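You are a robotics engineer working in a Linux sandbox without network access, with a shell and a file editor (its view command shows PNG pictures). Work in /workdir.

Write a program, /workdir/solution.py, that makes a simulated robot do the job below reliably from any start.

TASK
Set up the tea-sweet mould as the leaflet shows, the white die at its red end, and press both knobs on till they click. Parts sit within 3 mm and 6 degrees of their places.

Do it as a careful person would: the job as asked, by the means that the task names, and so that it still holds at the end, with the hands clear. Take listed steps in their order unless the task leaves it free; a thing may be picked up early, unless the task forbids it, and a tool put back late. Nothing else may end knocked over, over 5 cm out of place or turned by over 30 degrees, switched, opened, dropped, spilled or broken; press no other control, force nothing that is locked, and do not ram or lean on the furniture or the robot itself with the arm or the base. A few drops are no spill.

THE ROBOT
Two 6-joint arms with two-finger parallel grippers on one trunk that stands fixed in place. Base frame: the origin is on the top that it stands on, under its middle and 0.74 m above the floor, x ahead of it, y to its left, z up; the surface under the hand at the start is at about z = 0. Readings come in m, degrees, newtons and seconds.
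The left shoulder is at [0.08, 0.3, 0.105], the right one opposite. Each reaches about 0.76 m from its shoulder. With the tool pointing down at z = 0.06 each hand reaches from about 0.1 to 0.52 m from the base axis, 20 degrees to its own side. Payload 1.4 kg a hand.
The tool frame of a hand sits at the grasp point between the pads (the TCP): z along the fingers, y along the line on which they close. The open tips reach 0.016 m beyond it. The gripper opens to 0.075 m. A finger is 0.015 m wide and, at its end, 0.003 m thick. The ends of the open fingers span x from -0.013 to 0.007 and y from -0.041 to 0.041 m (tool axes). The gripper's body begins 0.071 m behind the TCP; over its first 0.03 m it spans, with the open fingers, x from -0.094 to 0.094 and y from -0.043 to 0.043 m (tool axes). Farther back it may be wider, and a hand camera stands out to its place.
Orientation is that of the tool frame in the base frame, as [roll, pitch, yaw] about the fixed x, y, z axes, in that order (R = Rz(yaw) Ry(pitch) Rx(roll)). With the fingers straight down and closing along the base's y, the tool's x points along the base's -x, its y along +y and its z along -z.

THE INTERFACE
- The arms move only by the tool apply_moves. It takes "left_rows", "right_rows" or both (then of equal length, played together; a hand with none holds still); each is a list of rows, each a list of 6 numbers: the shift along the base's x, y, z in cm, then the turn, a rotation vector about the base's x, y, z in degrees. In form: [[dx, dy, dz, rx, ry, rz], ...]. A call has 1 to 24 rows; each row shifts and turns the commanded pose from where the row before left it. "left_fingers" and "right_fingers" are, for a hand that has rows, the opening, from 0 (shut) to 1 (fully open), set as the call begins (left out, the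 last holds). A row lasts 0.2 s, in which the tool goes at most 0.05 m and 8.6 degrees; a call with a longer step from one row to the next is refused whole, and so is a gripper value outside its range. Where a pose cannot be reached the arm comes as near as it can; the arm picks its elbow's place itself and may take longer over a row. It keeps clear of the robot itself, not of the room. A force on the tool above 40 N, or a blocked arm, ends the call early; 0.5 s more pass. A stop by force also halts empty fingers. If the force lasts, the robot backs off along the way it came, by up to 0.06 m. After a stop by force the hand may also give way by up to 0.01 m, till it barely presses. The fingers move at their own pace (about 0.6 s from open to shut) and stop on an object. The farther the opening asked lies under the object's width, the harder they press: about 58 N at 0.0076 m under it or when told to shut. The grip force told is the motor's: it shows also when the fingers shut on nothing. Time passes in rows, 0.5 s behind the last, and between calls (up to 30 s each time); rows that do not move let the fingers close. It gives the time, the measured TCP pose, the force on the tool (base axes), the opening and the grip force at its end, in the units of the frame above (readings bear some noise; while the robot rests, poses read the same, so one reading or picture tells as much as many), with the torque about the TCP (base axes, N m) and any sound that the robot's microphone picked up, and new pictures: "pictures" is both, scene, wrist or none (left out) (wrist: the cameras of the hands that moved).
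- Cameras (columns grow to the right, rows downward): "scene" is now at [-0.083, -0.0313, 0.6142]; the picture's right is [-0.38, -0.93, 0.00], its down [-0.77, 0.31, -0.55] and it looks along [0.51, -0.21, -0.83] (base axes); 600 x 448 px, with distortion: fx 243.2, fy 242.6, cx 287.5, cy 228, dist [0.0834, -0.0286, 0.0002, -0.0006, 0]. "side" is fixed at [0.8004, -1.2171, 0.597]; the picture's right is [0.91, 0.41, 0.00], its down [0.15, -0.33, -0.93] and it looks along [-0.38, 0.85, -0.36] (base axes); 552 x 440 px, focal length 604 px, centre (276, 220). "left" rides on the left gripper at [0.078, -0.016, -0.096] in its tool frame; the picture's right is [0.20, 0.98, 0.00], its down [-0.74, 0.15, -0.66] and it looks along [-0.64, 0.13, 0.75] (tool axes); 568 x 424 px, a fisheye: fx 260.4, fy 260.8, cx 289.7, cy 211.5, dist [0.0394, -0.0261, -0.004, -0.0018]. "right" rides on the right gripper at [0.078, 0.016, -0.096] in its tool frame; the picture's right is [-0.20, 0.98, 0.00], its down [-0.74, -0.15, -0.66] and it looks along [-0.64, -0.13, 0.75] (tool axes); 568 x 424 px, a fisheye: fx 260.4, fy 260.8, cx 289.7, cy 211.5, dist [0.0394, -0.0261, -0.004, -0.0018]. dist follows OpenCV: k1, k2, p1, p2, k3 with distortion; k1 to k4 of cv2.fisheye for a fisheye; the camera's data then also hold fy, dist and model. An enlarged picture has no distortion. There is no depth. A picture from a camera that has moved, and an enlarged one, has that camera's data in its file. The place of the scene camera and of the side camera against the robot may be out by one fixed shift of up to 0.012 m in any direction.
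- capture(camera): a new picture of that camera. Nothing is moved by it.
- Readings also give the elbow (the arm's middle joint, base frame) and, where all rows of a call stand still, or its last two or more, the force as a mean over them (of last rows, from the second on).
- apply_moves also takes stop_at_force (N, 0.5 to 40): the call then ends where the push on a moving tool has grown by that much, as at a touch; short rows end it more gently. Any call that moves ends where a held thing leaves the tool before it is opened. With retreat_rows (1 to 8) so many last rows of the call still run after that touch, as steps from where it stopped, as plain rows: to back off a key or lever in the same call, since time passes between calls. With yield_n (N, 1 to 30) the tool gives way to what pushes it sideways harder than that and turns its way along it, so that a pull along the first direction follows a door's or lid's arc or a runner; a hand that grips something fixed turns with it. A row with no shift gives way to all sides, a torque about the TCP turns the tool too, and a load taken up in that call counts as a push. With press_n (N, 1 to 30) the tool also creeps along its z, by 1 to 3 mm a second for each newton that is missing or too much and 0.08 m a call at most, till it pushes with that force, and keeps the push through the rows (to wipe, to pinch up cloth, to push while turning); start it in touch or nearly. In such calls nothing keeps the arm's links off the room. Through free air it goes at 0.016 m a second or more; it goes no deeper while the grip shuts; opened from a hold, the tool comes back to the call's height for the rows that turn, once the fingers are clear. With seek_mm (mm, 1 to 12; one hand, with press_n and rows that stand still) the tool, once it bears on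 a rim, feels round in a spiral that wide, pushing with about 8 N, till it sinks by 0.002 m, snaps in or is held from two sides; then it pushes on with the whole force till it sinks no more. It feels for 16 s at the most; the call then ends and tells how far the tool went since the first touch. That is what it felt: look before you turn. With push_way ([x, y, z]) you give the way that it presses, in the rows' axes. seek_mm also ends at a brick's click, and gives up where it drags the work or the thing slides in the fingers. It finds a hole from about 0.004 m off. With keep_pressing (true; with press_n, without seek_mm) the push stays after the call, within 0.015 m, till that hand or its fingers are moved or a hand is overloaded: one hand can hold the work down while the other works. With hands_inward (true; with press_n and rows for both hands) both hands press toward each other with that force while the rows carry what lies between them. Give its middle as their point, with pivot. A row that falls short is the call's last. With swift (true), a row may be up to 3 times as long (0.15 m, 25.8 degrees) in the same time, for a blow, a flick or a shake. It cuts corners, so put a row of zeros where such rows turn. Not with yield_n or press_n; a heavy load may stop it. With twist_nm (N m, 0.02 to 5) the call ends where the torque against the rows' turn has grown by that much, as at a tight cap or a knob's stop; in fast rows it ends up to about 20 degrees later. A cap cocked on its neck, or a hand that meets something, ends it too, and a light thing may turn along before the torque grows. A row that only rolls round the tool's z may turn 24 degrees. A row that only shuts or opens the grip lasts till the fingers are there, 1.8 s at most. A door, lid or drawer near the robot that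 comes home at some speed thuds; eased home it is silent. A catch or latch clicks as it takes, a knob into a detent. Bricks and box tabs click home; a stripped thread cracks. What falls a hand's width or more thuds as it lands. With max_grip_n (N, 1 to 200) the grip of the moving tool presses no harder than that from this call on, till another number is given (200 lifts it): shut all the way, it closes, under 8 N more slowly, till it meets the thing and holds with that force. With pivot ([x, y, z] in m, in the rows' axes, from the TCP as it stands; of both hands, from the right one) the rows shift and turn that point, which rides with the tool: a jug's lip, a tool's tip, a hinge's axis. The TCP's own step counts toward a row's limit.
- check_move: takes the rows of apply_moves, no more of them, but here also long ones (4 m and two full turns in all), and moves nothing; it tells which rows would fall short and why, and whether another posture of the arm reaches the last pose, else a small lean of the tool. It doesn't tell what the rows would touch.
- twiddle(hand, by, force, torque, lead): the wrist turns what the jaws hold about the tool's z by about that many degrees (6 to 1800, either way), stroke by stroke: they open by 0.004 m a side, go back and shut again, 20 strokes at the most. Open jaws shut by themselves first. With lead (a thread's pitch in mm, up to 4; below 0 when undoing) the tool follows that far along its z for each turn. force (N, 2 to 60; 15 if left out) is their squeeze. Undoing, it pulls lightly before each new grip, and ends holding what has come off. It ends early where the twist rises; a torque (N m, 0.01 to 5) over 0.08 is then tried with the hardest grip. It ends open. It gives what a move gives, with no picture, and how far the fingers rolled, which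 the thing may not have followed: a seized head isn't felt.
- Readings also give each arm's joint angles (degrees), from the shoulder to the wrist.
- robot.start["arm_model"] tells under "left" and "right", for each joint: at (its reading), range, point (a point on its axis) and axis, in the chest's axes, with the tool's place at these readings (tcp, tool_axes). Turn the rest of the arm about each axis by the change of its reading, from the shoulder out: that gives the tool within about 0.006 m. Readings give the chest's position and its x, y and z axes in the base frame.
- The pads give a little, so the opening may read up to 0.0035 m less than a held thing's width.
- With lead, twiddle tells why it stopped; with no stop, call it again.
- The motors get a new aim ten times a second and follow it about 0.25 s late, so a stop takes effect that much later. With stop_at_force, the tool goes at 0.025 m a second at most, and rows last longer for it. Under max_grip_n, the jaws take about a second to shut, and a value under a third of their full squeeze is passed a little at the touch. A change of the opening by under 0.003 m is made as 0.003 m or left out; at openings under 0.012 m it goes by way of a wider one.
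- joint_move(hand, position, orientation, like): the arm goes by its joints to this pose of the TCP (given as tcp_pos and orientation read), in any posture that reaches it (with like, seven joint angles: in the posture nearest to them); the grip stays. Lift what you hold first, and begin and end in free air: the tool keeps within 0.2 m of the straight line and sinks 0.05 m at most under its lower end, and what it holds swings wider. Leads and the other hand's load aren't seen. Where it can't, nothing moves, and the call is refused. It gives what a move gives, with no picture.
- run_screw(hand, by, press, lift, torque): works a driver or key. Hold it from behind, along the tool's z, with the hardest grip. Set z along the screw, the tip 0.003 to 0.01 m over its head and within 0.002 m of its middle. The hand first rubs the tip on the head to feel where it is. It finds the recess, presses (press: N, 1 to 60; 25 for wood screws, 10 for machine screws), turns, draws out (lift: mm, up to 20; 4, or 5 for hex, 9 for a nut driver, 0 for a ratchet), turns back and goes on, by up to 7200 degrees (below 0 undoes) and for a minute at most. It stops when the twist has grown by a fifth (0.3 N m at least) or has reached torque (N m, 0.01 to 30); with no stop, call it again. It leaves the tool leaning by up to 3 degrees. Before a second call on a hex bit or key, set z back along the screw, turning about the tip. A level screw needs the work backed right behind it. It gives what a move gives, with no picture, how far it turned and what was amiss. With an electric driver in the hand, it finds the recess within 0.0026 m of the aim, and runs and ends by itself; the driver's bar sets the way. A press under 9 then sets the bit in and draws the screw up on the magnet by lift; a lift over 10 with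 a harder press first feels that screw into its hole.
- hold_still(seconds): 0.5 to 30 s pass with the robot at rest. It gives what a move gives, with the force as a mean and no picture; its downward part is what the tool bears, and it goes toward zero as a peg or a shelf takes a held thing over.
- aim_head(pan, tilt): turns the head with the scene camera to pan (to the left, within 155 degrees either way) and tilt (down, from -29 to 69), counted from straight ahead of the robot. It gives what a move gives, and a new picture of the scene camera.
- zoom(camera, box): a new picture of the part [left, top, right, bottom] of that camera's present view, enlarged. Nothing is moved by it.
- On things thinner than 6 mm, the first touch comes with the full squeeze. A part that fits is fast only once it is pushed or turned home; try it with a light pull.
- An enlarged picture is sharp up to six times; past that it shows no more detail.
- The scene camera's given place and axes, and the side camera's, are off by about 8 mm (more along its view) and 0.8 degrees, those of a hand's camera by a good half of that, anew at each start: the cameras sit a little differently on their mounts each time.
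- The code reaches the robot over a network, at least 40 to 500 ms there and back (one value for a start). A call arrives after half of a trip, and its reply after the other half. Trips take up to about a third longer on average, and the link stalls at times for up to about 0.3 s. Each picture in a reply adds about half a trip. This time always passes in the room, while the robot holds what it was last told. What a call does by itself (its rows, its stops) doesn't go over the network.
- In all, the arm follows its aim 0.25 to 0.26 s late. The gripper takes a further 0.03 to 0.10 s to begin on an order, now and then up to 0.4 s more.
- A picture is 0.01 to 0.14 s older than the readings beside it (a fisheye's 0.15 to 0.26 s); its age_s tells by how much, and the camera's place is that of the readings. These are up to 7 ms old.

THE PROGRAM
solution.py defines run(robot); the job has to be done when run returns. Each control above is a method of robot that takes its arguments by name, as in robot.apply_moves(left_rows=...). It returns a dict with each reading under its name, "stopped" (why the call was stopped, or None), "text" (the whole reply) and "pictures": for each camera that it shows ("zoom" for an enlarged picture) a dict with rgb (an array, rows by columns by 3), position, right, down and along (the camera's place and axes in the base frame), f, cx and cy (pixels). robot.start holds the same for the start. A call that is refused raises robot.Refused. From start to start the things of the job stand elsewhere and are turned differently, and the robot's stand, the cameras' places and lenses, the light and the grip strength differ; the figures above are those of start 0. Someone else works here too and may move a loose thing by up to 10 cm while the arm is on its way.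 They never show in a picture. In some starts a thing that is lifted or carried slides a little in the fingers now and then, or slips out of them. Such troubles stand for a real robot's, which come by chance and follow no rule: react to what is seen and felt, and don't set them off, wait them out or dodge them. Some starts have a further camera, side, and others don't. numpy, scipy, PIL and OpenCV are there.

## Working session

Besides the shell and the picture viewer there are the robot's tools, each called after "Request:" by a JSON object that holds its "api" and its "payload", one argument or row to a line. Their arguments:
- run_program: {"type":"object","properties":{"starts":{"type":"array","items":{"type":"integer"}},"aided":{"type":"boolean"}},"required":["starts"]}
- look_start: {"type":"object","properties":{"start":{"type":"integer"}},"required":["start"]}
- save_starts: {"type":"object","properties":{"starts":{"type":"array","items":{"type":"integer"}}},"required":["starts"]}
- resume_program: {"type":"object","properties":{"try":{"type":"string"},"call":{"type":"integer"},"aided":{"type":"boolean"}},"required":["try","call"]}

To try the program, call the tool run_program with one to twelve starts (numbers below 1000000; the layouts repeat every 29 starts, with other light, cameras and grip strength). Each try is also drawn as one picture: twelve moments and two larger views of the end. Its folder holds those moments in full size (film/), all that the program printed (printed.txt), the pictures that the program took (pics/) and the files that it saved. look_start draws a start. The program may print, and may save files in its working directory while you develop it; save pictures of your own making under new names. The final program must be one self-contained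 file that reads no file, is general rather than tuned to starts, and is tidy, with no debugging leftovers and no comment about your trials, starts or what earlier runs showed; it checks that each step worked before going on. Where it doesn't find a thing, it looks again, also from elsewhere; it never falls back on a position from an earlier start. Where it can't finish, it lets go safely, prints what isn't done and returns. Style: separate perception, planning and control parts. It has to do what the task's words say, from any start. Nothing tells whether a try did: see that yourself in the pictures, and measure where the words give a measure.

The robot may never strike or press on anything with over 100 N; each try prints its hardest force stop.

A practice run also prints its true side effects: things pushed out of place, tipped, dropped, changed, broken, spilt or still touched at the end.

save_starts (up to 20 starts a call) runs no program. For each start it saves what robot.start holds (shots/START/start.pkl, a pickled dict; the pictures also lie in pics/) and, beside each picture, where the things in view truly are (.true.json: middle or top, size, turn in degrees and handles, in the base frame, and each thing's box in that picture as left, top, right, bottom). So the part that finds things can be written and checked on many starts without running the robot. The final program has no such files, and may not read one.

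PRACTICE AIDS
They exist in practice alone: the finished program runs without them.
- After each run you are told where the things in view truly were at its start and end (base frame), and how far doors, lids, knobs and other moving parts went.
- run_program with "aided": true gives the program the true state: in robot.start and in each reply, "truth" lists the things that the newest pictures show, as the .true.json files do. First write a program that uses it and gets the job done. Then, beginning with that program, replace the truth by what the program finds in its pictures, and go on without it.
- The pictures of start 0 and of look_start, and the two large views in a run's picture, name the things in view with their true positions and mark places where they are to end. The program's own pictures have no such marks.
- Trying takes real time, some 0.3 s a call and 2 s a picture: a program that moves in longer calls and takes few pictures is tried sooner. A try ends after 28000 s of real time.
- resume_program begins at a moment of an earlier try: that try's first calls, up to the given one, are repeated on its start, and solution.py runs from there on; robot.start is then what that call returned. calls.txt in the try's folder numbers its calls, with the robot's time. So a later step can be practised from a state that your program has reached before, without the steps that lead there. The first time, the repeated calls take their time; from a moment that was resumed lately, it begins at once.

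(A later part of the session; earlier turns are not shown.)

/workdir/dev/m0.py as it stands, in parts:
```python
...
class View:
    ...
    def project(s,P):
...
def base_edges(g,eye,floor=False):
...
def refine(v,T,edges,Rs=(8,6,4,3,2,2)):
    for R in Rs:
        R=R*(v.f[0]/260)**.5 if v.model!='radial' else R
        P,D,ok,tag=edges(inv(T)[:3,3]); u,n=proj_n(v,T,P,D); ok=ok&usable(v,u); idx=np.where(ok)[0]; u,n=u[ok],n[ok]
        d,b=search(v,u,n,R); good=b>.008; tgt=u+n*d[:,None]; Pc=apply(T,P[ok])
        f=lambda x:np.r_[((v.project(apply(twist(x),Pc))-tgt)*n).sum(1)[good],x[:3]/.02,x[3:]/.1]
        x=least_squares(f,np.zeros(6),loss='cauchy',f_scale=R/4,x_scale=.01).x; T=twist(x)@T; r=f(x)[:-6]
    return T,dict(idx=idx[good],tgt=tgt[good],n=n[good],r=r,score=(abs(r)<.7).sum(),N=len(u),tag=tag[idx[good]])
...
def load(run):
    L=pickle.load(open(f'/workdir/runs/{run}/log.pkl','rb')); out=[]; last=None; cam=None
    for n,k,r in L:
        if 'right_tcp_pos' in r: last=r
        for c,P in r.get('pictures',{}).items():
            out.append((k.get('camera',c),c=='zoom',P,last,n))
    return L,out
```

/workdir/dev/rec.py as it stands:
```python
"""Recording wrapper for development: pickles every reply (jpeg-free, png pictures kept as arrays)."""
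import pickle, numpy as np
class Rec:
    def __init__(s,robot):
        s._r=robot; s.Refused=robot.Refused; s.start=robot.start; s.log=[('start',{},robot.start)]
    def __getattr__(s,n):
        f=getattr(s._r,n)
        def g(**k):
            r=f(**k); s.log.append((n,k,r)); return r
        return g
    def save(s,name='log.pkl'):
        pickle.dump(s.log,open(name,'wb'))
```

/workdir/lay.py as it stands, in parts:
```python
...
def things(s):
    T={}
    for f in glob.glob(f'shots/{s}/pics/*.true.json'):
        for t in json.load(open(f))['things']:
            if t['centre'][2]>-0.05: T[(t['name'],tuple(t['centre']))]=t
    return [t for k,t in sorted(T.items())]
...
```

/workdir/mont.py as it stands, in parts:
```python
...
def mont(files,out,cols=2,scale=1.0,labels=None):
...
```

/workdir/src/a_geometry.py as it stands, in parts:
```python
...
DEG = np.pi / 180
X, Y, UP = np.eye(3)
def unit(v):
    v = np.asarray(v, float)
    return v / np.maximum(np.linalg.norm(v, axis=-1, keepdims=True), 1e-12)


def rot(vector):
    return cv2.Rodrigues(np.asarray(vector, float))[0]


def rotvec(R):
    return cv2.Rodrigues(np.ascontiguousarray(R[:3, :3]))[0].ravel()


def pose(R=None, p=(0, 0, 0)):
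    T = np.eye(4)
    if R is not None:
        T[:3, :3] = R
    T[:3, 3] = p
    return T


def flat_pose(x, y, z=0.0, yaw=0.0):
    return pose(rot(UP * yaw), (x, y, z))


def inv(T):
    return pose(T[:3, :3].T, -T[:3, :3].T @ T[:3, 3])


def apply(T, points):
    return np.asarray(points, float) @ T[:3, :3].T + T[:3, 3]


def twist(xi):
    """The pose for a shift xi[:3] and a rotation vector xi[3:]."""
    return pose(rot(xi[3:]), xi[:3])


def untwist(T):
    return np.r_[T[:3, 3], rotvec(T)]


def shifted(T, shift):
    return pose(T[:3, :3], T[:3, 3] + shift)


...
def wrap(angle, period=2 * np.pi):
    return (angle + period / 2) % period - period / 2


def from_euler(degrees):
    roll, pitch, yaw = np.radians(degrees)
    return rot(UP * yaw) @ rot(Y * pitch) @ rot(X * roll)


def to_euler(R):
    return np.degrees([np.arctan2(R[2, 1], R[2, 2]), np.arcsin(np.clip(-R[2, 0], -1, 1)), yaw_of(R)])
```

View /workdir/v/a.png

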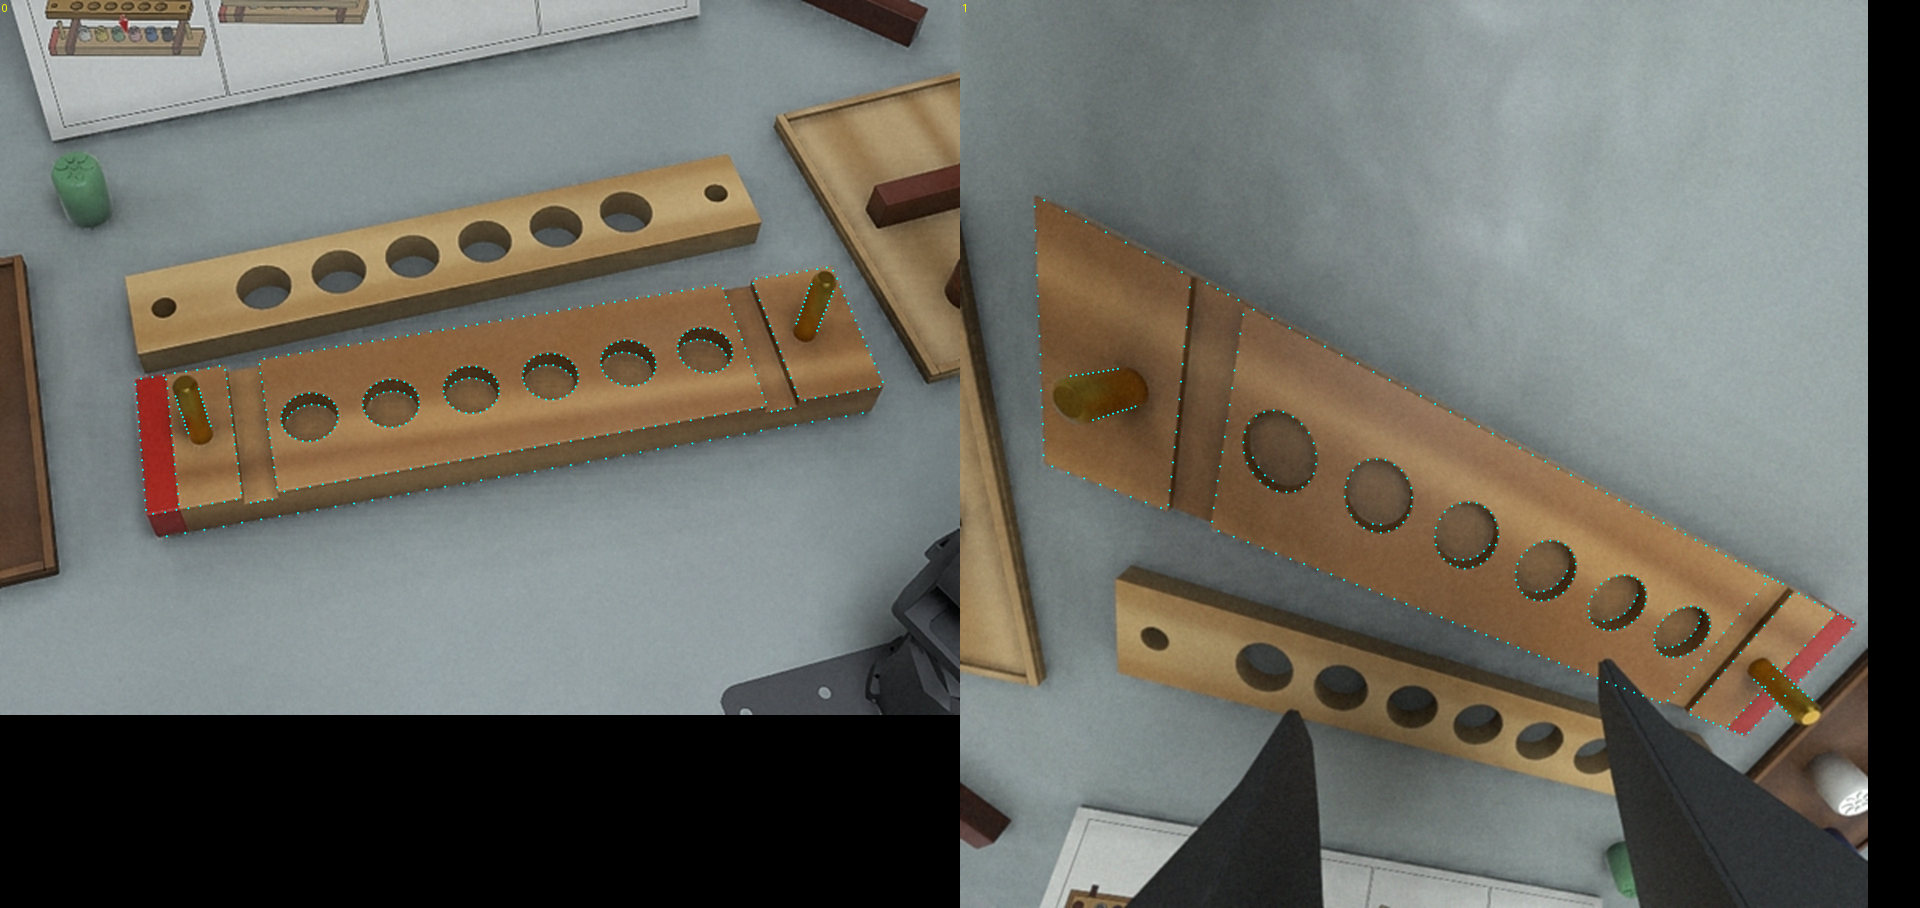

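```bash
cd /workdir
cat > dev/t4.py <<'E'
exec(open('/workdir/dev/m0.py').read())
np.set_printoptions(linewidth=200,suppress=True,precision=2)
g,V=pickle.load(open('dev/V1.pkl','rb'))
g=dict(g,H=25.3,gx=135,pitch=42,px=160,L=380.3,W=79.8,sr=14.36)
J=[0,1,3,4,5,6]
class Arm:
    def __init__(s,m):
        s.at=np.radians(m['at'])[J]; s.pt=np.array(m['point'])[J]+[0,0,.105]; s.ax=unit(np.array(m['axis'])[J]); s.T=pose(np.array(m['tool_axes']).T,np.array(m['tcp'])+[0,0,.105])
    def fk(s,q):
        T=np.eye(4); P=[];A=[]
        for a,p,d in zip(s.ax,s.pt,q-s.at):
            P.append(apply(T,p));A.append(T[:3,:3]@a); R=rot(a*d); T=T@pose(R,p-R@p)
        return T@s.T,np.array(P),np.array(A)
S=np.array([1e3]*3+[57.3]*3); D=[]
for run in ('006_start0','006_start3','006_start12'):
    st=pickle.load(open(f'runs/{run}/log.pkl','rb'))[0][2]
    for hand in ('right','left'):
        arm=Arm(st['arm_model'][hand])
        for d in V:
            if d['run']!=run or d['cam']!=hand: continue
            v=View(d['P']); T,res=refine(v,d['T'],lambda e:base_edges(g,e,True),Rs=(2.5,2))
            rd=d['rd']; q=np.radians(rd[hand+'_joint angles'])[J]; Tt=pose(from_euler(rd[hand+'_orientation']),rd[hand+'_tcp_pos']); F,P,A=arm.fk(q)
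            E=inv(Tt)@v.T; true=d['TB']@inv(T)@inv(E)
            D.append(dict(run=run,hand=hand,q=q,P=P,A=A,cam=v.T,Tt=Tt,obs=inv(T),TB=d['TB'],z=d['z'],F=F,force=rd[hand+'_contact_force'],tq=rd[hand+'_torque']))
            if run=='006_start0': print(hand[0],int(d['z']),np.degrees(q).round(0),'fk',(untwist(inv(Tt)@F)*S).round(1),'true',((true[:3,3]-Tt[:3,3])*1e3).round(1),(rotvec(true@inv(Tt))*57.3).round(1))
        print(hand,(untwist(E)*S))
pickle.dump(D,open('dev/D.pkl','wb'))
E
python3 dev/t4.py
```

```text
r 0 [ -2. -12. 114.  71.  90.  23.] fk [-0.2  0.4 -0.1 -0.  -0.1 -0. ] true [ 0.8 -4.4 -5. ] [-1.   2.2  1.2]
r 0 [  6.   1.  97.  86.  89. -32.] fk [ 0.  -0.1 -0.2  0.  -0.   0. ] true [ 5.7 -0.9 -4.2] [-1.4  1.7  1.2]
r 1 [  6.   1.  97.  86.  89. -32.] fk [ 0.  -0.1 -0.2  0.  -0.   0. ] true [ 5.6 -1.2 -4.6] [-1.3  1.6  1.3]
r 0 [  3. -10. 110.  79.  91.  46.] fk [ 0.4 -0.1  0.1  0.   0.   0. ] true [-0.9 -5.4 -5. ] [-0.8  1.9  1.8]
r 0 [  5.  -5. 100.  87.  83.  -3.] fk [ 0.   0.  -0.3  0.   0.   0. ] true [ 3.6 -3.  -4.5] [-1.5  1.3  1.2]
r 0 [ 6.  2. 97. 84. 83. 39.] fk [ 0.6  0.1  0.3  0.1  0.1 -0. ] true [ 1.2 -6.2 -5.6] [-1.1  1.7  1.4]
r 0 [ 16.  -5. 100.  80.  83. -18.] fk [ 0.2  0.  -0.2  0.   0.  -0.1] true [ 4.6 -2.2 -4.8] [-2.   1.6  1. ]
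r 0 [ 29.   0. 100.  84.  84. -21.] fk [ 0.1 -0.2  0.  -0.1  0.   0. ] true [ 6.7 -1.8 -4.7] [-1.9  0.9  1.2]
r 0 [26.  3. 89. 86. 86. -4.] fk [-0.5  0.1 -0.1 -0.1 -0.   0. ] true [ 4.8 -2.3 -4.9] [-2.1  1.2  1.5]
r 1 [26.  3. 89. 86. 86. -4.] fk [-0.5  0.1 -0.1 -0.1 -0.   0. ] true [ 5.1 -2.9 -5.5] [-2.   1.2  1.6]
r 0 [28. -1. 96. 80. 85. 36.] fk [ 0.2  0.1 -0.  -0.1 -0.   0. ] true [ 4.2 -7.7 -6.9] [-2.2  1.4  1.2]
r 0 [ 44.  -4.  96.  82.  91. -48.] fk [-0.1 -0.1  0.   0.   0.   0. ] true [ 4.9 -0.4 -5.2] [-2.6  0.5  1.2]
r 0 [ 46.   0.  96.  81.  94. -42.] fk [ 0.1  0.2 -0.3  0.  -0.   0. ] true [ 5.3 -0.9 -5. ] [-2.6  0.6  1.3]
r 0 [38.  3. 89. 80. 90. 46.] fk [-0.3 -0.2  0.1 -0.   0.   0. ] true [ 4.4 -8.2 -6.8] [-2.5  1.2  1.5]
r 0 [ 58.  25.  69.  81.  91. -20.] fk [ 0.  -0.2 -0.1  0.  -0.1  0. ] true [ 8.5 -2.8 -6.6] [-2.9  0.6  1.2]
r 0 [55. 32. 50. 87. 95. -4.] fk [ 0.3 -0.1 -0.1  0.   0.1  0. ] true [ 5.7 -4.3 -6.6] [-2.6 -0.   1.5]
right [ 78.33  15.98 -96.45 -29.51 -36.21  96.83]
l 0 [48. 30. 62. 85. 89. 13.] fk [ 0.  -0.1 -0.3  0.  -0.   0.1] true [-5.7 -5.5 -3.7] [-1.6 -1.2 -0.8]
l 1 [48. 30. 62. 85. 89. 13.] fk [ 0.  -0.1 -0.3  0.  -0.   0.1] true [-6.7 -5.9 -3.8] [-1.6 -1.6 -0.8]
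l 0 [ 58.  31.  62.  86.  91. -14.] fk [-0.   0.1  0.3  0.   0.1 -0.1] true [-6.6 -6.2 -5.2] [-1.7 -1.3 -0.6]
l 0 [52. 28. 60. 83. 97. 10.] fk [-0.3 -0.1  0.1  0.1 -0.  -0. ] true [-7.8 -7.3 -3.5] [-1.5 -1.  -1.2]
l 0 [ 54.  27.  72.  71.  85. -25.] fk [ 0.3  0.1  0.2 -0.   0.1 -0.1] true [-4.  -4.5 -2.8] [-1.1 -1.5 -0.7]
l 0 [53. 25. 72. 71. 84. -1.] fk [-0.2  0.2  0.  -0.1 -0.1  0. ] true [-7.4 -6.  -3.8] [-1.3 -1.5 -1.3]
l 0 [ 60.  21.  79.  57.  95. -29.] fk [0.3 0.2 0.3 0.  0.1 0. ] true [-7.6 -5.  -1.5] [-1.1 -1.8 -0.8]
l 1 [ 60.  21.  79.  57.  95. -29.] fk [0.3 0.2 0.3 0.  0.1 0. ] true [-6.9 -5.2 -2. ] [-1.1 -1.4 -0.9]
l 0 [64. 21. 78. 59. 99. -6.] fk [-0.6  0.5 -0.2 -0.  -0.1 -0.1] true [-8.5 -5.1 -3.1] [-1.5 -1.3 -1. ]
l 0 [62. 29. 60. 72. 99. -6.] fk [-0.1  0.5  0.  -0.   0.  -0.1] true [-9.9 -6.6 -3. ] [-1.3 -1.2 -1.1]
left [ 77.82 -16.92 -96.35 -34.28 -27.89  74.66]
right [ 78.24  16.19 -96.37 -29.42 -36.21  96.78]
left [ 77.98 -15.65 -95.66 -34.4  -27.95  74.68]
right [ 78.22  16.68 -96.29 -29.53 -36.24  96.91]
left [ 79.37 -16.   -96.4  -34.39 -27.95  74.74]
```

```bash
cd /workdir; cat > dev/t5.py <<'E'
exec(open('/workdir/dev/m0.py').read())
np.set_printoptions(linewidth=200,suppress=True,precision=2)
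D=pickle.load(open('dev/D.pkl','rb'))
def grav(d):
    P,A=d['P'],d['A']; T=d['Tt']
    ms=[(1.5,(P[1]+P[2])/2,2),(1.0,(P[2]+P[3])/2,3),(.45,P[3]*.3+P[4]*.7,4),(.35,P[5],5),(.6,apply(T,[-.04,0,-.09]),6)]
    return np.array([sum(np.cross(c-P[j],[0,0,-9.81*m])@A[j] for m,c,k in ms if k>j) for j in range(6)])
for flex in (0,1):
  for run in ('006_start0','006_start3','006_start12'):
    dd=[d for d in D if d['run']==run]
    def res(x,raw=False):
        TB=dd[0]['TB']@flat_pose(x[0],x[1],0,x[2]); out=[]
        for d in dd:
            y=x[3:21] if d['hand']=='right' else x[21:39]; dq=y[:6]+flex*y[12:]*grav(d); T=np.eye(4)
            for a,p,e in zip(d['A'],d['P'],dq): R=rot(a*e); T=T@pose(R,p-R@p)
            E=inv(d['Tt'])@d['cam']; tool=T@d['Tt']; cam=tool@E@twist(y[6:12])
            tr=TB@d['obs']@inv(E@twist(y[6:12]))
            out.append(np.r_[(tr[:3,3]-tool[:3,3]),rotvec(tr@inv(tool))])
        out=np.array(out)
        if raw: return out
        pr=np.r_[[3*DEG]*6,[.004]*3,[.5*DEG]*3,[.01,.002,.003,.01,.01,.01]]
        return np.r_[(out/([.0007]*3+[.003]*3)).ravel(),x[:3]/[.0003,.0003,.005],x[3:21]/pr,x[21:]/pr]
    x=least_squares(res,np.zeros(39),loss='soft_l1',x_scale=.01).x; r=res(x,True)*([1e3]*3+[57.3]*3)
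    for h,y in (('right',x[3:21]),('left',x[21:])):
        m=np.array([d['hand']==h for d in dd]); print(flex,run,h[0],'dq',y[:6]*57.3,'cam',y[6:9]*1e3,y[9:12]*57.3,'flex',y[12:]*57.3,'rms',r[m].std(0))
print(r[:16]); print([grav(d) for d in dd[:2]])
E
python3 dev/t5.py
```

```text
0 006_start0 r dq [-0.74  0.85  0.25  0.84  0.99 -0.98] cam [-0.76  2.12  3.51] [ 0.14 -0.19 -0.15] flex [ 0.  0.  0. -0.  0. -0.] rms [1.03 1.3  0.27 0.2  0.25 0.23]
0 006_start0 l dq [ 1.63 -0.48  1.84 -3.77  0.42 -0.56] cam [ 0.51 -0.47 -4.02] [ 0.54 -0.13 -0.1 ] flex [0. 0. 0. 0. 0. 0.] rms [0.95 0.51 0.53 0.15 0.19 0.24]
0 006_start3 r dq [-0.11 -0.97  2.76 -6.4  -0.37  4.41] cam [-3.74  2.34 -8.4 ] [-0.24  0.17  0.55] flex [ 0.  0. -0.  0.  0.  0.] rms [0.91 1.14 0.88 0.22 0.23 0.19]
0 006_start3 l dq [ 0.68 -0.96  1.15 -4.49  1.47  0.52] cam [ 0.77 -1.61 -5.96] [ 0.14 -0.16 -0.21] flex [0. 0. 0. 0. 0. 0.] rms [0.95 0.62 0.57 0.13 0.18 0.11]
0 006_start12 r dq [-0.2   1.48  0.37  0.61  1.34 -1.56] cam [ 0.7   0.23 -0.71] [ 0.15  0.05 -0.07] flex [-0. -0. -0. -0. -0. -0.] rms [1.13 1.87 0.68 0.21 0.25 0.2 ]
0 006_start12 l dq [ 0.75 -0.11  1.49 -2.11  0.08  2.96] cam [-0.91 -0.67 -2.68] [-0.28  0.03  0.  ] flex [0. 0. 0. 0. 0. 0.] rms [0.64 0.43 0.4  0.13 0.22 0.18]
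1 006_start0 r dq [-0.76  0.83 -1.17  1.48  1.09 -1.02] cam [-1.07  0.02  6.68] [ 0.18 -0.11 -0.08] flex [ 0.    0.    0.11  1.51  0.11 -0.01] rms [0.83 1.   0.34 0.17 0.2  0.23]
1 006_start0 l dq [ 1.67 -0.48  1.19 -3.64  0.37 -0.5 ] cam [ 0.53 -1.08 -3.39] [ 0.55 -0.07 -0.06] flex [ 0.    0.01  0.07  0.21  0.18 -0.02] rms [0.92 0.54 0.51 0.12 0.2  0.24]
1 006_start3 r dq [ 0.03 -0.51  2.62 -6.38 -0.32  4.43] cam [-3.78  2.5  -8.71] [-0.24  0.19  0.59] flex [ 0.   -0.04 -0.   -0.25  0.03  0.03] rms [0.84 1.02 0.92 0.2  0.18 0.19]
1 006_start3 l dq [ 0.6  -1.39  1.27 -4.53  1.43  0.55] cam [ 0.74 -2.14 -5.44] [ 0.14 -0.12 -0.17] flex [ 0.    0.03 -0.01  0.19  0.14  0.01] rms [0.93 0.58 0.57 0.15 0.17 0.11]
1 006_start12 r dq [-0.3   1.09 -1.03  1.08  1.38 -1.67] cam [ 0.79 -1.63  1.84] [ 0.15  0.06 -0.07] flex [ 0.    0.03  0.19  1.35 -0.09 -0.01] rms [0.96 1.46 0.7  0.18 0.22 0.2 ]
1 006_start12 l dq [ 0.95 -0.35  0.51 -1.97 -0.03  3.16] cam [-0.4  -1.63 -1.46] [-0.25  0.17  0.09] flex [ 0.    0.02  0.14  0.46  0.39 -0.02] rms [0.62 0.44 0.36 0.09 0.2  0.18]
[[ 0.26  2.08 -0.31  0.2  -0.15  0.03]
 [ 0.35  1.74  1.36  0.01 -0.04 -0.23]
 [ 0.18  1.21 -0.33  0.37 -0.27 -0.12]
 [-1.08  1.89 -0.36  0.21  0.03  0.3 ]
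 [-0.33  1.31  0.64 -0.02 -0.29 -0.28]
 [-1.13 -0.2   1.13  0.15 -0.12 -0.05]
 [ 0.33  0.71  0.21 -0.09  0.2  -0.22]
 [ 1.43  0.02  0.45 -0.18  0.46 -0.33]
 [ 0.29  1.37  0.62 -0.11  0.08  0.15]
 [-0.21  0.92  0.08 -0.   -0.2   0.29]
 [ 0.27 -1.79 -0.58 -0.27 -0.02 -0.02]
 [-0.05 -0.79 -1.41 -0.06 -0.29 -0.02]
 [ 1.18 -1.4  -0.65 -0.25  0.33  0.01]
 [ 0.12 -2.16 -0.1  -0.17 -0.14  0.3 ]
 [ 2.93 -2.11 -0.27 -0.06 -0.12  0.15]
 [ 0.9   0.53  0.69 -0.17  0.16  0.17]]
[array([ 0.  ,  4.23,  4.98,  0.28,  0.01, -0.  ]), array([ 0.  ,  5.72,  4.67, -0.01, -0.01, -0.  ])]
```

```bash
cd /workdir
cat > src/b_kinematics.py <<'E'

class Kinematics:
    """One arm: a yaw joint, three parallel pitch joints, a sideways wrist joint and a roll joint."""

    JOINTS = [0, 1, 3, 4, 5, 6]

    def __init__(self, model, chest):
        self.at = np.radians(model["at"])[self.JOINTS]
        self.limits = np.radians(model["range"])[self.JOINTS]
        self.points = apply(chest, np.array(model["point"])[self.JOINTS])
        self.axes = unit(np.array(model["axis"])[self.JOINTS] @ chest[:3, :3].T)
        self.tool = chest @ pose(rot(rotvec(np.array(model["tool_axes"]).T)), model["tcp"])
        self.foot = self.points[0] * (1, 1, 0)
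        self.out = unit(np.cross(self.axes[1], UP))
        # The wrist point is where the last two axes cross.
        wrist = self.points[5] + self.axes[5] * ((self.points[4] - self.points[5]) @ self.axes[5])
        self.wrist_in_tool = apply(inv(self.tool), wrist)
        chain = [self._in_plane(p - self.foot, self.out) for p in (*self.points[1:4], wrist)]
        self.shoulder = chain[0]
        self.links = np.diff(chain)

    @staticmethod
    def _in_plane(v, out):
        """A vector of the arm's plane as a complex number whose angle grows with the pitch joints."""
        return complex(v[2], v @ out)

    def chain(self, q):
        """The tool pose, and a point and the axis of each joint."""
        T, points, axes = np.eye(4), [], []
        for axis, point, turn in zip(self.axes, self.points, q - self.at):
            points.append(T[:3, :3] @ point + T[:3, 3])
            axes.append(T[:3, :3] @ axis)
            R = rot(axis * turn)
            T = T @ pose(R, point - R @ point)
        return T @ self.tool, np.array(points), np.array(axes)

    def forward(self, q):
        return self.chain(q)[0]

    def inverse(self, T):
        """The elbow-up joint angles for a tool pose, or None beyond the arm's length."""
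        wrist = apply(T, self.wrist_in_tool) - self.foot
        out = unit(wrist * (1, 1, 0))
        swing = np.arctan2(np.cross(self.out, out)[2], self.out @ out)
        R = rot(-UP * swing) @ T[:3, :3] @ self.tool[:3, :3].T
        pitch_axis, side_axis, roll_axis = self.axes[3:]
        roll_now = R @ roll_axis
        side = np.arcsin(np.clip(roll_now @ pitch_axis, -1, 1)) - np.arcsin(roll_axis @ pitch_axis)
        side *= np.sign(np.cross(side_axis, roll_axis) @ pitch_axis)
        pitch = np.angle(self._in_plane(roll_now, self.out) / self._in_plane(roll_axis, self.out))
        roll = rotvec(rot(-side_axis * side) @ rot(-pitch_axis * pitch) @ R) @ roll_axis
        span = self._in_plane(wrist, out) - self.links[2] * np.exp(1j * pitch) - self.shoulder
        upper, fore = abs(self.links[:2])
        cosine = (abs(span) ** 2 + upper ** 2 - fore ** 2) / (2 * upper * abs(span))
        if abs(cosine) > 1:
            return None
        elbow = span / abs(span) * upper * np.exp(-1j * np.arccos(cosine))
        first, second = np.angle(elbow / self.links[0]), np.angle((span - elbow) / self.links[1])
        return wrap(self.at + (swing * self.axes[0][2], first, second - first, pitch - second, side, roll))

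E
cat > dev/t6.py <<'E'
import pickle
exec(open('/workdir/src/a_geometry.py').read()+open('/workdir/src/b_kinematics.py').read())
np.set_printoptions(linewidth=200,suppress=True,precision=3)
for s in (0,3,16):
  st=pickle.load(open(f'shots/{s}/start.pkl','rb'))
  for h in ('left','right'):
    k=Kinematics(st['arm_model'][h],pose(np.array(st['chest axes']).T,st['chest position'])); E=[]
    for i in range(200):
        q=np.radians(np.random.uniform([-70,-20,30,20,50,-110],[70,60,130,88,130,110])); T=k.forward(q); q2=k.inverse(T)
        if np.linalg.norm(k.chain(q)[1][5,:2]-k.foot[:2])>.1: E.append(np.r_[np.degrees(q2-q),untwist(inv(T)@k.forward(q2))[:3]*1e3])
    print(np.percentile(np.abs(E),90,axis=0),k.wrist_in_tool,abs(k.links))
E
python3 dev/t6.py
cat > solution.py <<'E'
import sys; sys.path.insert(0,'/workdir/dev')
from rec import Rec
exec(open('/workdir/src/a_geometry.py').read()+open('/workdir/src/b_kinematics.py').read())
def run(rb):
    robot=Rec(rb); st=rb.start; Z=[0]*6
    k=Kinematics(st['arm_model']['right'],pose(np.array(st['chest axes']).T,st['chest position']))
    S=st['pictures']['side']; p=np.array([.3,-.42,.2]); d=unit(p+[0,0,.04]-S['position']); r=unit(np.cross(d,UP)); dn=np.cross(d,r)
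    for R in (np.c_[np.cross(d,dn),d,dn],np.c_[d,np.cross(dn,d),dn],np.c_[-d,np.cross(dn,-d),dn]):
        q=k.inverse(pose(R,p)); 
        try: robot.joint_move(hand='right',position=list(p),orientation=list(to_euler(R)))
        except rb.Refused: print('ref',np.degrees(q)); continue
        e=p-dn*.05-S['position']; u=S['cx']+S['f']*(e@S['right'])/(e@S['along']); v=S['cy']+S['f']*(e@S['down'])/(e@S['along'])
        robot.zoom(camera='side',box=[int(u-75),int(v-60),int(u+75),int(v+60)])
    rd=lambda r:pose(from_euler(r['right_orientation']),r['right_tcp_pos'])
    cmd=pose(rot(Y*np.pi),[.3,-.2,.13]); robot.joint_move(hand='right',position=list(cmd[:3,3]),orientation=list(to_euler(cmd)))
    def go(Ts):
        nonlocal cmd; rows=[]
        for T in Ts: rows.append(list(np.r_[(T[:3,3]-cmd[:3,3])*100,np.degrees(rotvec(T@inv(cmd)))])); cmd=T
        return rd(robot.apply_moves(right_rows=rows))
    rng=np.random.default_rng(0); q0=k.inverse(cmd); T0=cmd.copy()
    np.set_printoptions(linewidth=200,suppress=True,precision=2)
    for mode,amp,n,hold in (('plain',0,0,1),('d1',.8,20,1),('d2',.7,10,2),('d3',1.2,20,1),('d4',1.0,10,2)):
        E=[]
        for i in range(10):
            T=shifted(T0,rng.uniform(-.006,.006,3)); q=k.inverse(T); Ts=[T]
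            for j in range(n): Ts+=[k.forward(q+np.array([1,1,-1,1,1,1])*amp*DEG*(1-.8*j/n)*(-1)**j)]*hold
            M=go(Ts+[T,T]); E.append(np.r_[np.degrees(k.inverse(M)-q),(M[:3,3]-T[:3,3])*1e3])
        print(mode,np.mean(E,0),np.std(E,0))
    for s in (1,-1,1,-1):
        q=q0+s*2*DEG*np.array([1,1,-1,1,1,1]); T=k.forward(q); M=go([T,T]); print('lag',s,np.degrees(k.inverse(M)-q))
    for f in (1,.75,.5,.25,0): robot.apply_moves(right_rows=[Z]*4,right_fingers=f,pictures='wrist')
    robot.save()
E
```

```text
[0.015 0.002 0.002 0.006 0.014 0.01  0.043 0.04  0.026] [-0.044  0.    -0.166] [0.264 0.252 0.074]
[0.008 0.007 0.006 0.003 0.007 0.007 0.038 0.035 0.013] [-0.044  0.    -0.166] [0.264 0.252 0.074]
[0.005 0.001 0.001 0.001 0.004 0.004 0.017 0.016 0.003] [-0.044  0.    -0.166] [0.264 0.252 0.074]
[0.002 0.005 0.007 0.008 0.001 0.002 0.01  0.009 0.033] [-0.044 -0.    -0.166] [0.264 0.252 0.074]
[0.004 0.002 0.003 0.001 0.003 0.003 0.017 0.017 0.003] [-0.044 -0.    -0.166] [0.264 0.252 0.074]
[0.    0.001 0.002 0.004 0.    0.002 0.007 0.007 0.003] [-0.044 -0.    -0.166] [0.264 0.252 0.074]
```

Request:
{"api": "run_program", "payload": {
  "starts": [0]
}}

```text
start 0: the program ran to its end; ended at 238 s after 65 calls; force stops 0; side effects: none; picture: runs/007_start0/film.png
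truly, at the start (base frame, m): sweet mould base middle [0.27, -0.15, 0.038], turned -94.0 degrees; rest stick middle [0.519, -0.445, 0.011], turned -50.0 degrees; rest stick middle [0.339, -0.449, 0.018], turned 2.0 degrees; white flower die middle [0.337, 0.134, 0.027], turned -91.0 degrees; yellow flower die middle [0.276, 0.199, 0.027], turned -91.0 degrees; green flower die middle [0.467, 0.05, 0.02], turned -44.0 degrees; pink flower die middle [0.275, 0.135, 0.027], turned -91.0 degrees; blue flower die middle [0.4, 0.197, 0.027], turned -91.0 degrees; black flower die middle [0.338, 0.198, 0.027], turned -91.0 degrees; six-hole board middle [0.37, -0.143, 0.01], turned -90.0 degrees; wooden knob middle [0.273, -0.42, 0.02], turned -88.0 degrees; wooden knob middle [0.275, -0.484, 0.02], turned -88.0 degrees; fittings tray middle [0.329, -0.449, 0.006], turned -88.0 degrees; die tray middle [0.337, 0.166, 0.006], turned -91.0 degrees
truly, at the end (base frame, m): sweet mould base middle [0.27, -0.15, 0.038], turned -94.0 degrees; rest stick middle [0.519, -0.445, 0.011], turned -50.0 degrees; rest stick middle [0.339, -0.449, 0.018], turned 2.0 degrees; white flower die middle [0.337, 0.134, 0.027], turned -91.0 degrees; yellow flower die middle [0.276, 0.199, 0.027], turned -91.0 degrees; green flower die middle [0.467, 0.05, 0.02], turned -44.0 degrees; pink flower die middle [0.275, 0.135, 0.027], turned -91.0 degrees; blue flower die middle [0.4, 0.197, 0.027], turned -91.0 degrees; black flower die middle [0.338, 0.198, 0.027], turned -91.0 degrees; six-hole board middle [0.37, -0.143, 0.01], turned -90.0 degrees; wooden knob middle [0.273, -0.42, 0.02], turned -88.0 degrees; wooden knob middle [0.275, -0.484, 0.02], turned -88.0 degrees; die tray middle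 [0.337, 0.166, 0.006], turned -91.0 degrees; fittings tray middle [0.329, -0.449, 0.006], turned -88.0 degrees; tea-sweet mould leaflet middle [0.622, -0.144, 0.133], turned -90.0 degrees
ref [ -10.66639053  -20.75736314  110.83934232   75.46999732  105.08984497
 -134.71262539]
plain [-0.03 -0.    0.3  -0.    0.21 -0.05 -0.89 -1.14 -1.13] [0.26 0.53 0.49 0.3  0.03 0.39 1.8  1.33 2.71]
d1 [ 0.05 -0.01  0.16  0.01 -0.02 -0.11 -0.76 -0.09 -0.56] [0.08 0.17 0.12 0.09 0.07 0.09 0.61 0.42 0.58]
d2 [ 0.06 -0.03  0.15  0.08 -0.05 -0.04 -1.07  0.04 -0.35] [0.07 0.14 0.15 0.1  0.05 0.15 0.91 0.34 0.48]
d3 [-0.06  0.27 -0.24  0.2  -0.03 -0.17  0.34 -0.2  -0.08] [0.06 0.11 0.12 0.09 0.09 0.15 0.65 0.45 0.33]
d4 [-0.15  0.24 -0.3   0.17  0.04 -0.35  0.86 -0.81  0.18] [0.08 0.11 0.15 0.11 0.07 0.18 0.53 0.44 0.36]
lag 1 [-0.17 -0.5  -0.13 -0.18  0.01 -0.76]
lag -1 [ 0.23  0.88 -0.82  0.54  0.55  0.13]
lag 1 [-0.42 -0.59  0.45 -0.37 -0.31 -0.92]
lag -1 [ 0.35  0.86 -0.66  0.31  0.58 -0.05]
```

```bash
cd /workdir; cat > dev/t7.py <<'E'
exec(open('/workdir/dev/m0.py').read()); sys.path.insert(0,'/workdir'); from mont import mont
L,pics=load('007_start0'); ims=[]
for cam,z,P,rd,n in pics[4:]:
    v=View(P); Tt=pose(from_euler(rd['right_orientation']),rd['right_tcp_pos'])
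    im=(255*(v.rgb/255.)**.6).astype(np.uint8); im=cv2.resize(im,None,fx=1.6,fy=1.6,interpolation=cv2.INTER_CUBIC); ims.append(im)
    if z: print('mm/px',np.linalg.norm(Tt[:3,3]-v.T[:3,3])/v.f[0]*1e3/1.6)
mont(ims[:2],'v/a.png',2,1)
E
python3 dev/t7.py
```

```text
mm/px 0.28832507914977085
mm/px 0.2886471827426486
```

View /workdir/v/a.png

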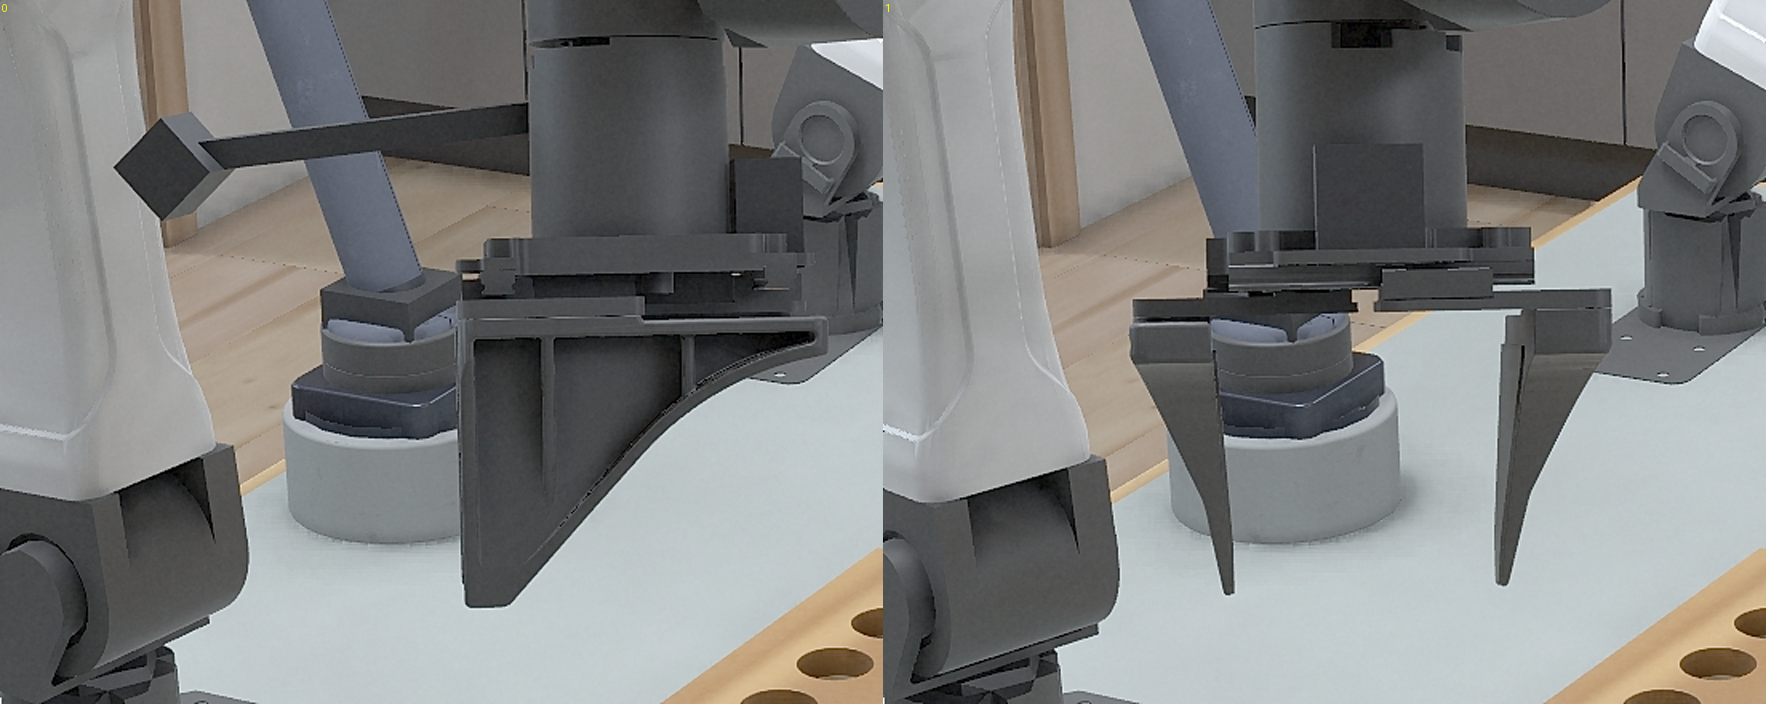

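```bash
cd /workdir
cat > dev/t8.py <<'E'
exec(open('/workdir/dev/m0.py').read()); sys.path.insert(0,'/workdir'); from mont import mont; from lay import things
import json
np.set_printoptions(linewidth=200,suppress=True,precision=2)
C={}; ims=[]
for s in list(range(30))+[62,1004]:
    st=pickle.load(open(f'shots/{s}/start.pkl','rb')); th=things(s)
    for cam in ('scene','left','right'):
        v=View(st['pictures'][cam]); im=v.rgb.astype(float)+4; F=np.dstack([np.log(im[...,0]/im[...,1]),np.log(im[...,2]/im[...,1]),np.log(im.mean(2))])
        G=np.array([[x,y,0] for x in np.arange(.1,.5,.01) for y in np.arange(-.4,.3,.01)]); u=v.project(apply(inv(v.T),G)).round().astype(int); u=u[(u[:,0]>60)&(u[:,0]<v.w-60)&(u[:,1]>0)&(u[:,1]<v.h)]
        f=F[u[:,1],u[:,0]]; f=f[(abs(f[:,0])<.3)&(f[:,0]-f[:,1]<.12)&(f[:,2]>4.4)]; tab=np.median(f,0); C.setdefault(('table',cam!='scene'),[]).append(tab)
        for t in json.load(open(f'shots/{s}/pics/000_{cam}.true.json'))['things']:
            b=t['box']; n=t['name']
            if t['centre'][2]<0: continue
            cx,cy=(b[0]+b[2])//2,(b[1]+b[3])//2
            if cam!='scene' and (b[0]<40 or b[2]>530 or b[1]<5 or b[3]>200): continue
            if cam=='scene' and 'leaflet' in n or n=='zz':
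                pass
            r=2 if 'die' in n.split()[-1] or 'knob' in n else 1 if 'stick' in n else 6
            C.setdefault((n,cam!='scene'),[]).append(np.median(F[cy-r:cy+r+1,cx-r:cx+r+1].reshape(-1,3),0)-tab)
    lf=[t for t in th if 'leaflet' in t['name']]
    if lf:
        T=flat_pose(*lf[0]['centre'][:2],0,lf[0]['yaw']*DEG); v=View(st['pictures']['scene'])
        a,b=np.meshgrid(np.linspace(-.03,.24,260),np.linspace(1,.45,150)); P=np.dstack([a,-.0965+.193*b,.265*b]); u=v.project(apply(inv(v.T)@T,P)).astype(np.float32)
        ims.append(cv2.remap(v.rgb,u[...,0],u[...,1],cv2.INTER_CUBIC))
for k in sorted(C): c=np.array(C[k]); print(k,len(c),*np.percentile(c,[10,50,90],axis=0))
mont(ims,'v/a.png',6,1)
E
python3 dev/t8.py
```

```text
Traceback (most recent call last):
  File "/workdir/dev/t8.py", line 12, in <module>
    b=t['box']; n=t['name']
      ~^^^^^^^
KeyError: 'box'
```

View /workdir/v/a.png

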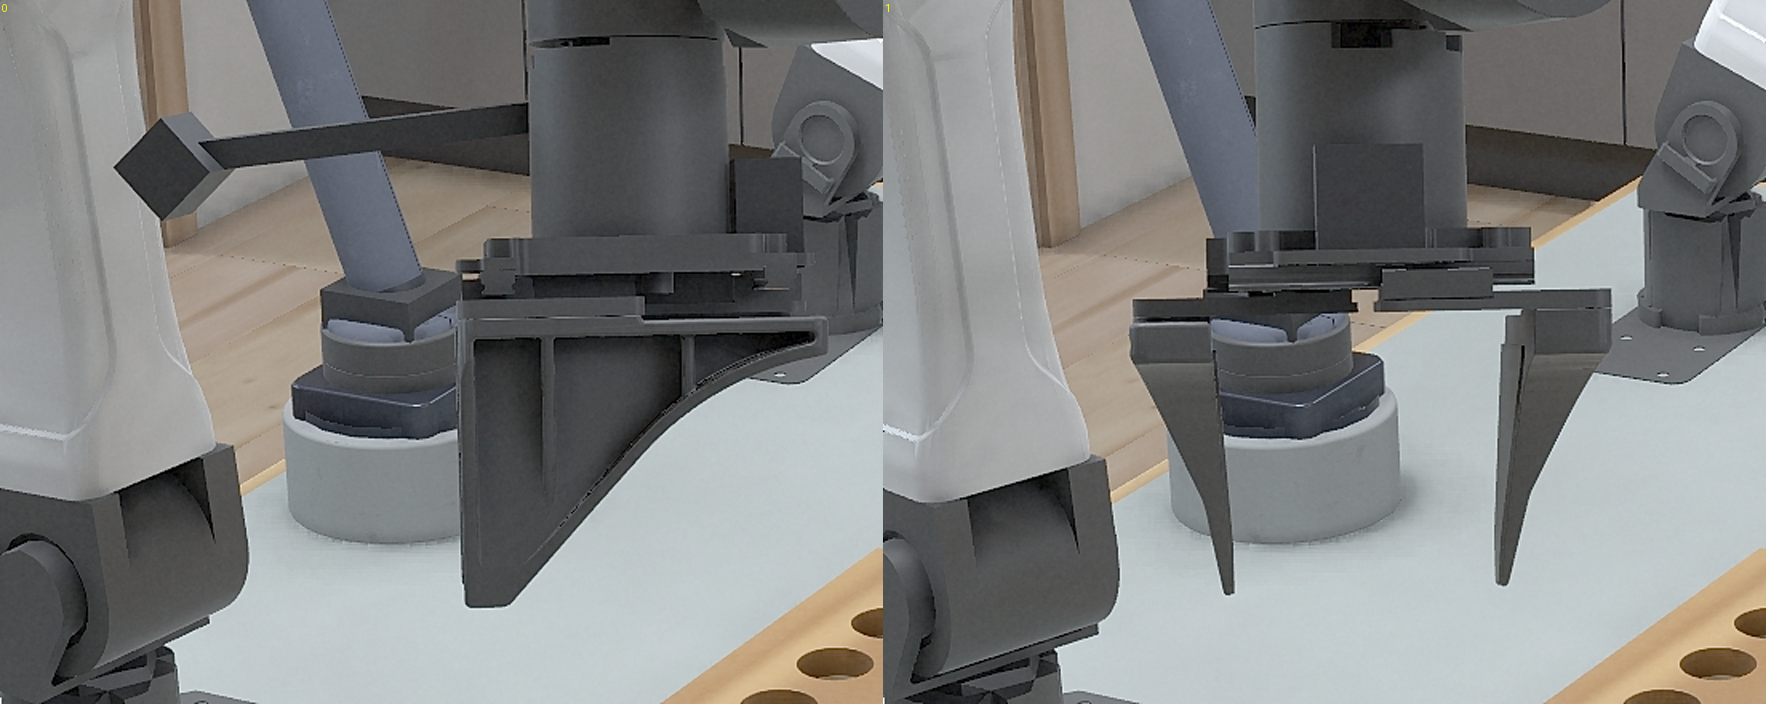

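```bash
cd /workdir; sed -i "s/b=t\['box'\]; n=t\['name'\]/b=t.get('box'); n=t['name']/; s/if t\['centre'\]\[2\]<0: continue/if t['centre'][2]<0 or b is None: continue/" dev/t8.py; python3 dev/t8.py && echo ok
```

```text
('black flower die', False) 32 [ 0.07  0.01 -1.27] [ 0.08  0.04 -1.2 ] [ 0.1   0.06 -1.03]
('black flower die', True) 17 [ 0.03  0.03 -0.8 ] [ 0.04  0.04 -0.72] [ 0.05  0.05 -0.54]
('blue flower die', False) 32 [-0.32  0.44 -0.58] [-0.29  0.46 -0.48] [-0.27  0.49 -0.38]
('blue flower die', True) 15 [-0.33  0.44 -0.73] [-0.31  0.47 -0.4 ] [-0.27  0.49 -0.31]
('die tray', False) 32 [ 0.31 -0.3  -0.88] [ 0.36 -0.29 -0.84] [ 0.37 -0.21 -0.74]
('fittings tray', False) 32 [ 0.06 -0.32 -1.05] [ 0.11 -0.04 -0.49] [ 0.28 -0.   -0.01]
('green flower die', False) 32 [-0.29 -0.28 -0.42] [-0.28 -0.25 -0.33] [-0.27 -0.23 -0.27]
('green flower die', True) 11 [-0.3  -0.29 -0.71] [-0.28 -0.27 -0.6 ] [-0.2  -0.17 -0.1 ]
('pink flower die', False) 32 [0.37 0.09 0.03] [0.39 0.09 0.08] [0.4  0.11 0.14]
('rest stick', False) 64 [ 0.06 -0.36 -1.47] [ 0.52 -0.2  -1.2 ] [ 0.58  0.01 -0.93]
('rest stick', True) 22 [ 0.6  -0.26 -0.86] [ 0.63 -0.24 -0.76] [ 0.65 -0.22 -0.67]
('six-hole board', False) 32 [ 0.22 -0.36 -0.31] [ 0.22 -0.35 -0.17] [ 0.23 -0.32 -0.1 ]
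('sweet mould base', False) 32 [ 0.32 -0.44 -0.44] [ 0.33 -0.43 -0.28] [ 0.35 -0.42 -0.24]
('table', False) 32 [-0.1  -0.05  4.95] [-0.07 -0.01  5.03] [-0.04  0.02  5.18]
('table', True) 64 [-0.1  -0.06  4.81] [-0.07 -0.02  5.05] [-0.03  0.03  5.2 ]
('tea-sweet mould leaflet', False) 21 [ 0.05 -0.1   0.05] [ 0.07 -0.04  0.28] [ 0.12 -0.    0.35]
('white flower die', False) 32 [ 0.04 -0.03  0.19] [ 0.05 -0.01  0.24] [ 0.06 -0.    0.35]
('white flower die', True) 13 [ 0.05 -0.03 -0.22] [ 0.05 -0.03 -0.1 ] [ 0.06 -0.02 -0.01]
('wooden knob', False) 39 [ 0.41 -0.24 -1.33] [ 0.49 -0.17 -1.18] [ 0.54 -0.11 -0.91]
('wooden knob', True) 34 [ 0.37 -0.24 -0.94] [ 0.46 -0.13 -0.74] [ 0.6  -0.07 -0.64]
('yellow flower die', False) 32 [ 0.19 -1.04 -0.13] [ 0.2  -1.01 -0.09] [ 0.21 -0.97  0.03]
ok
```

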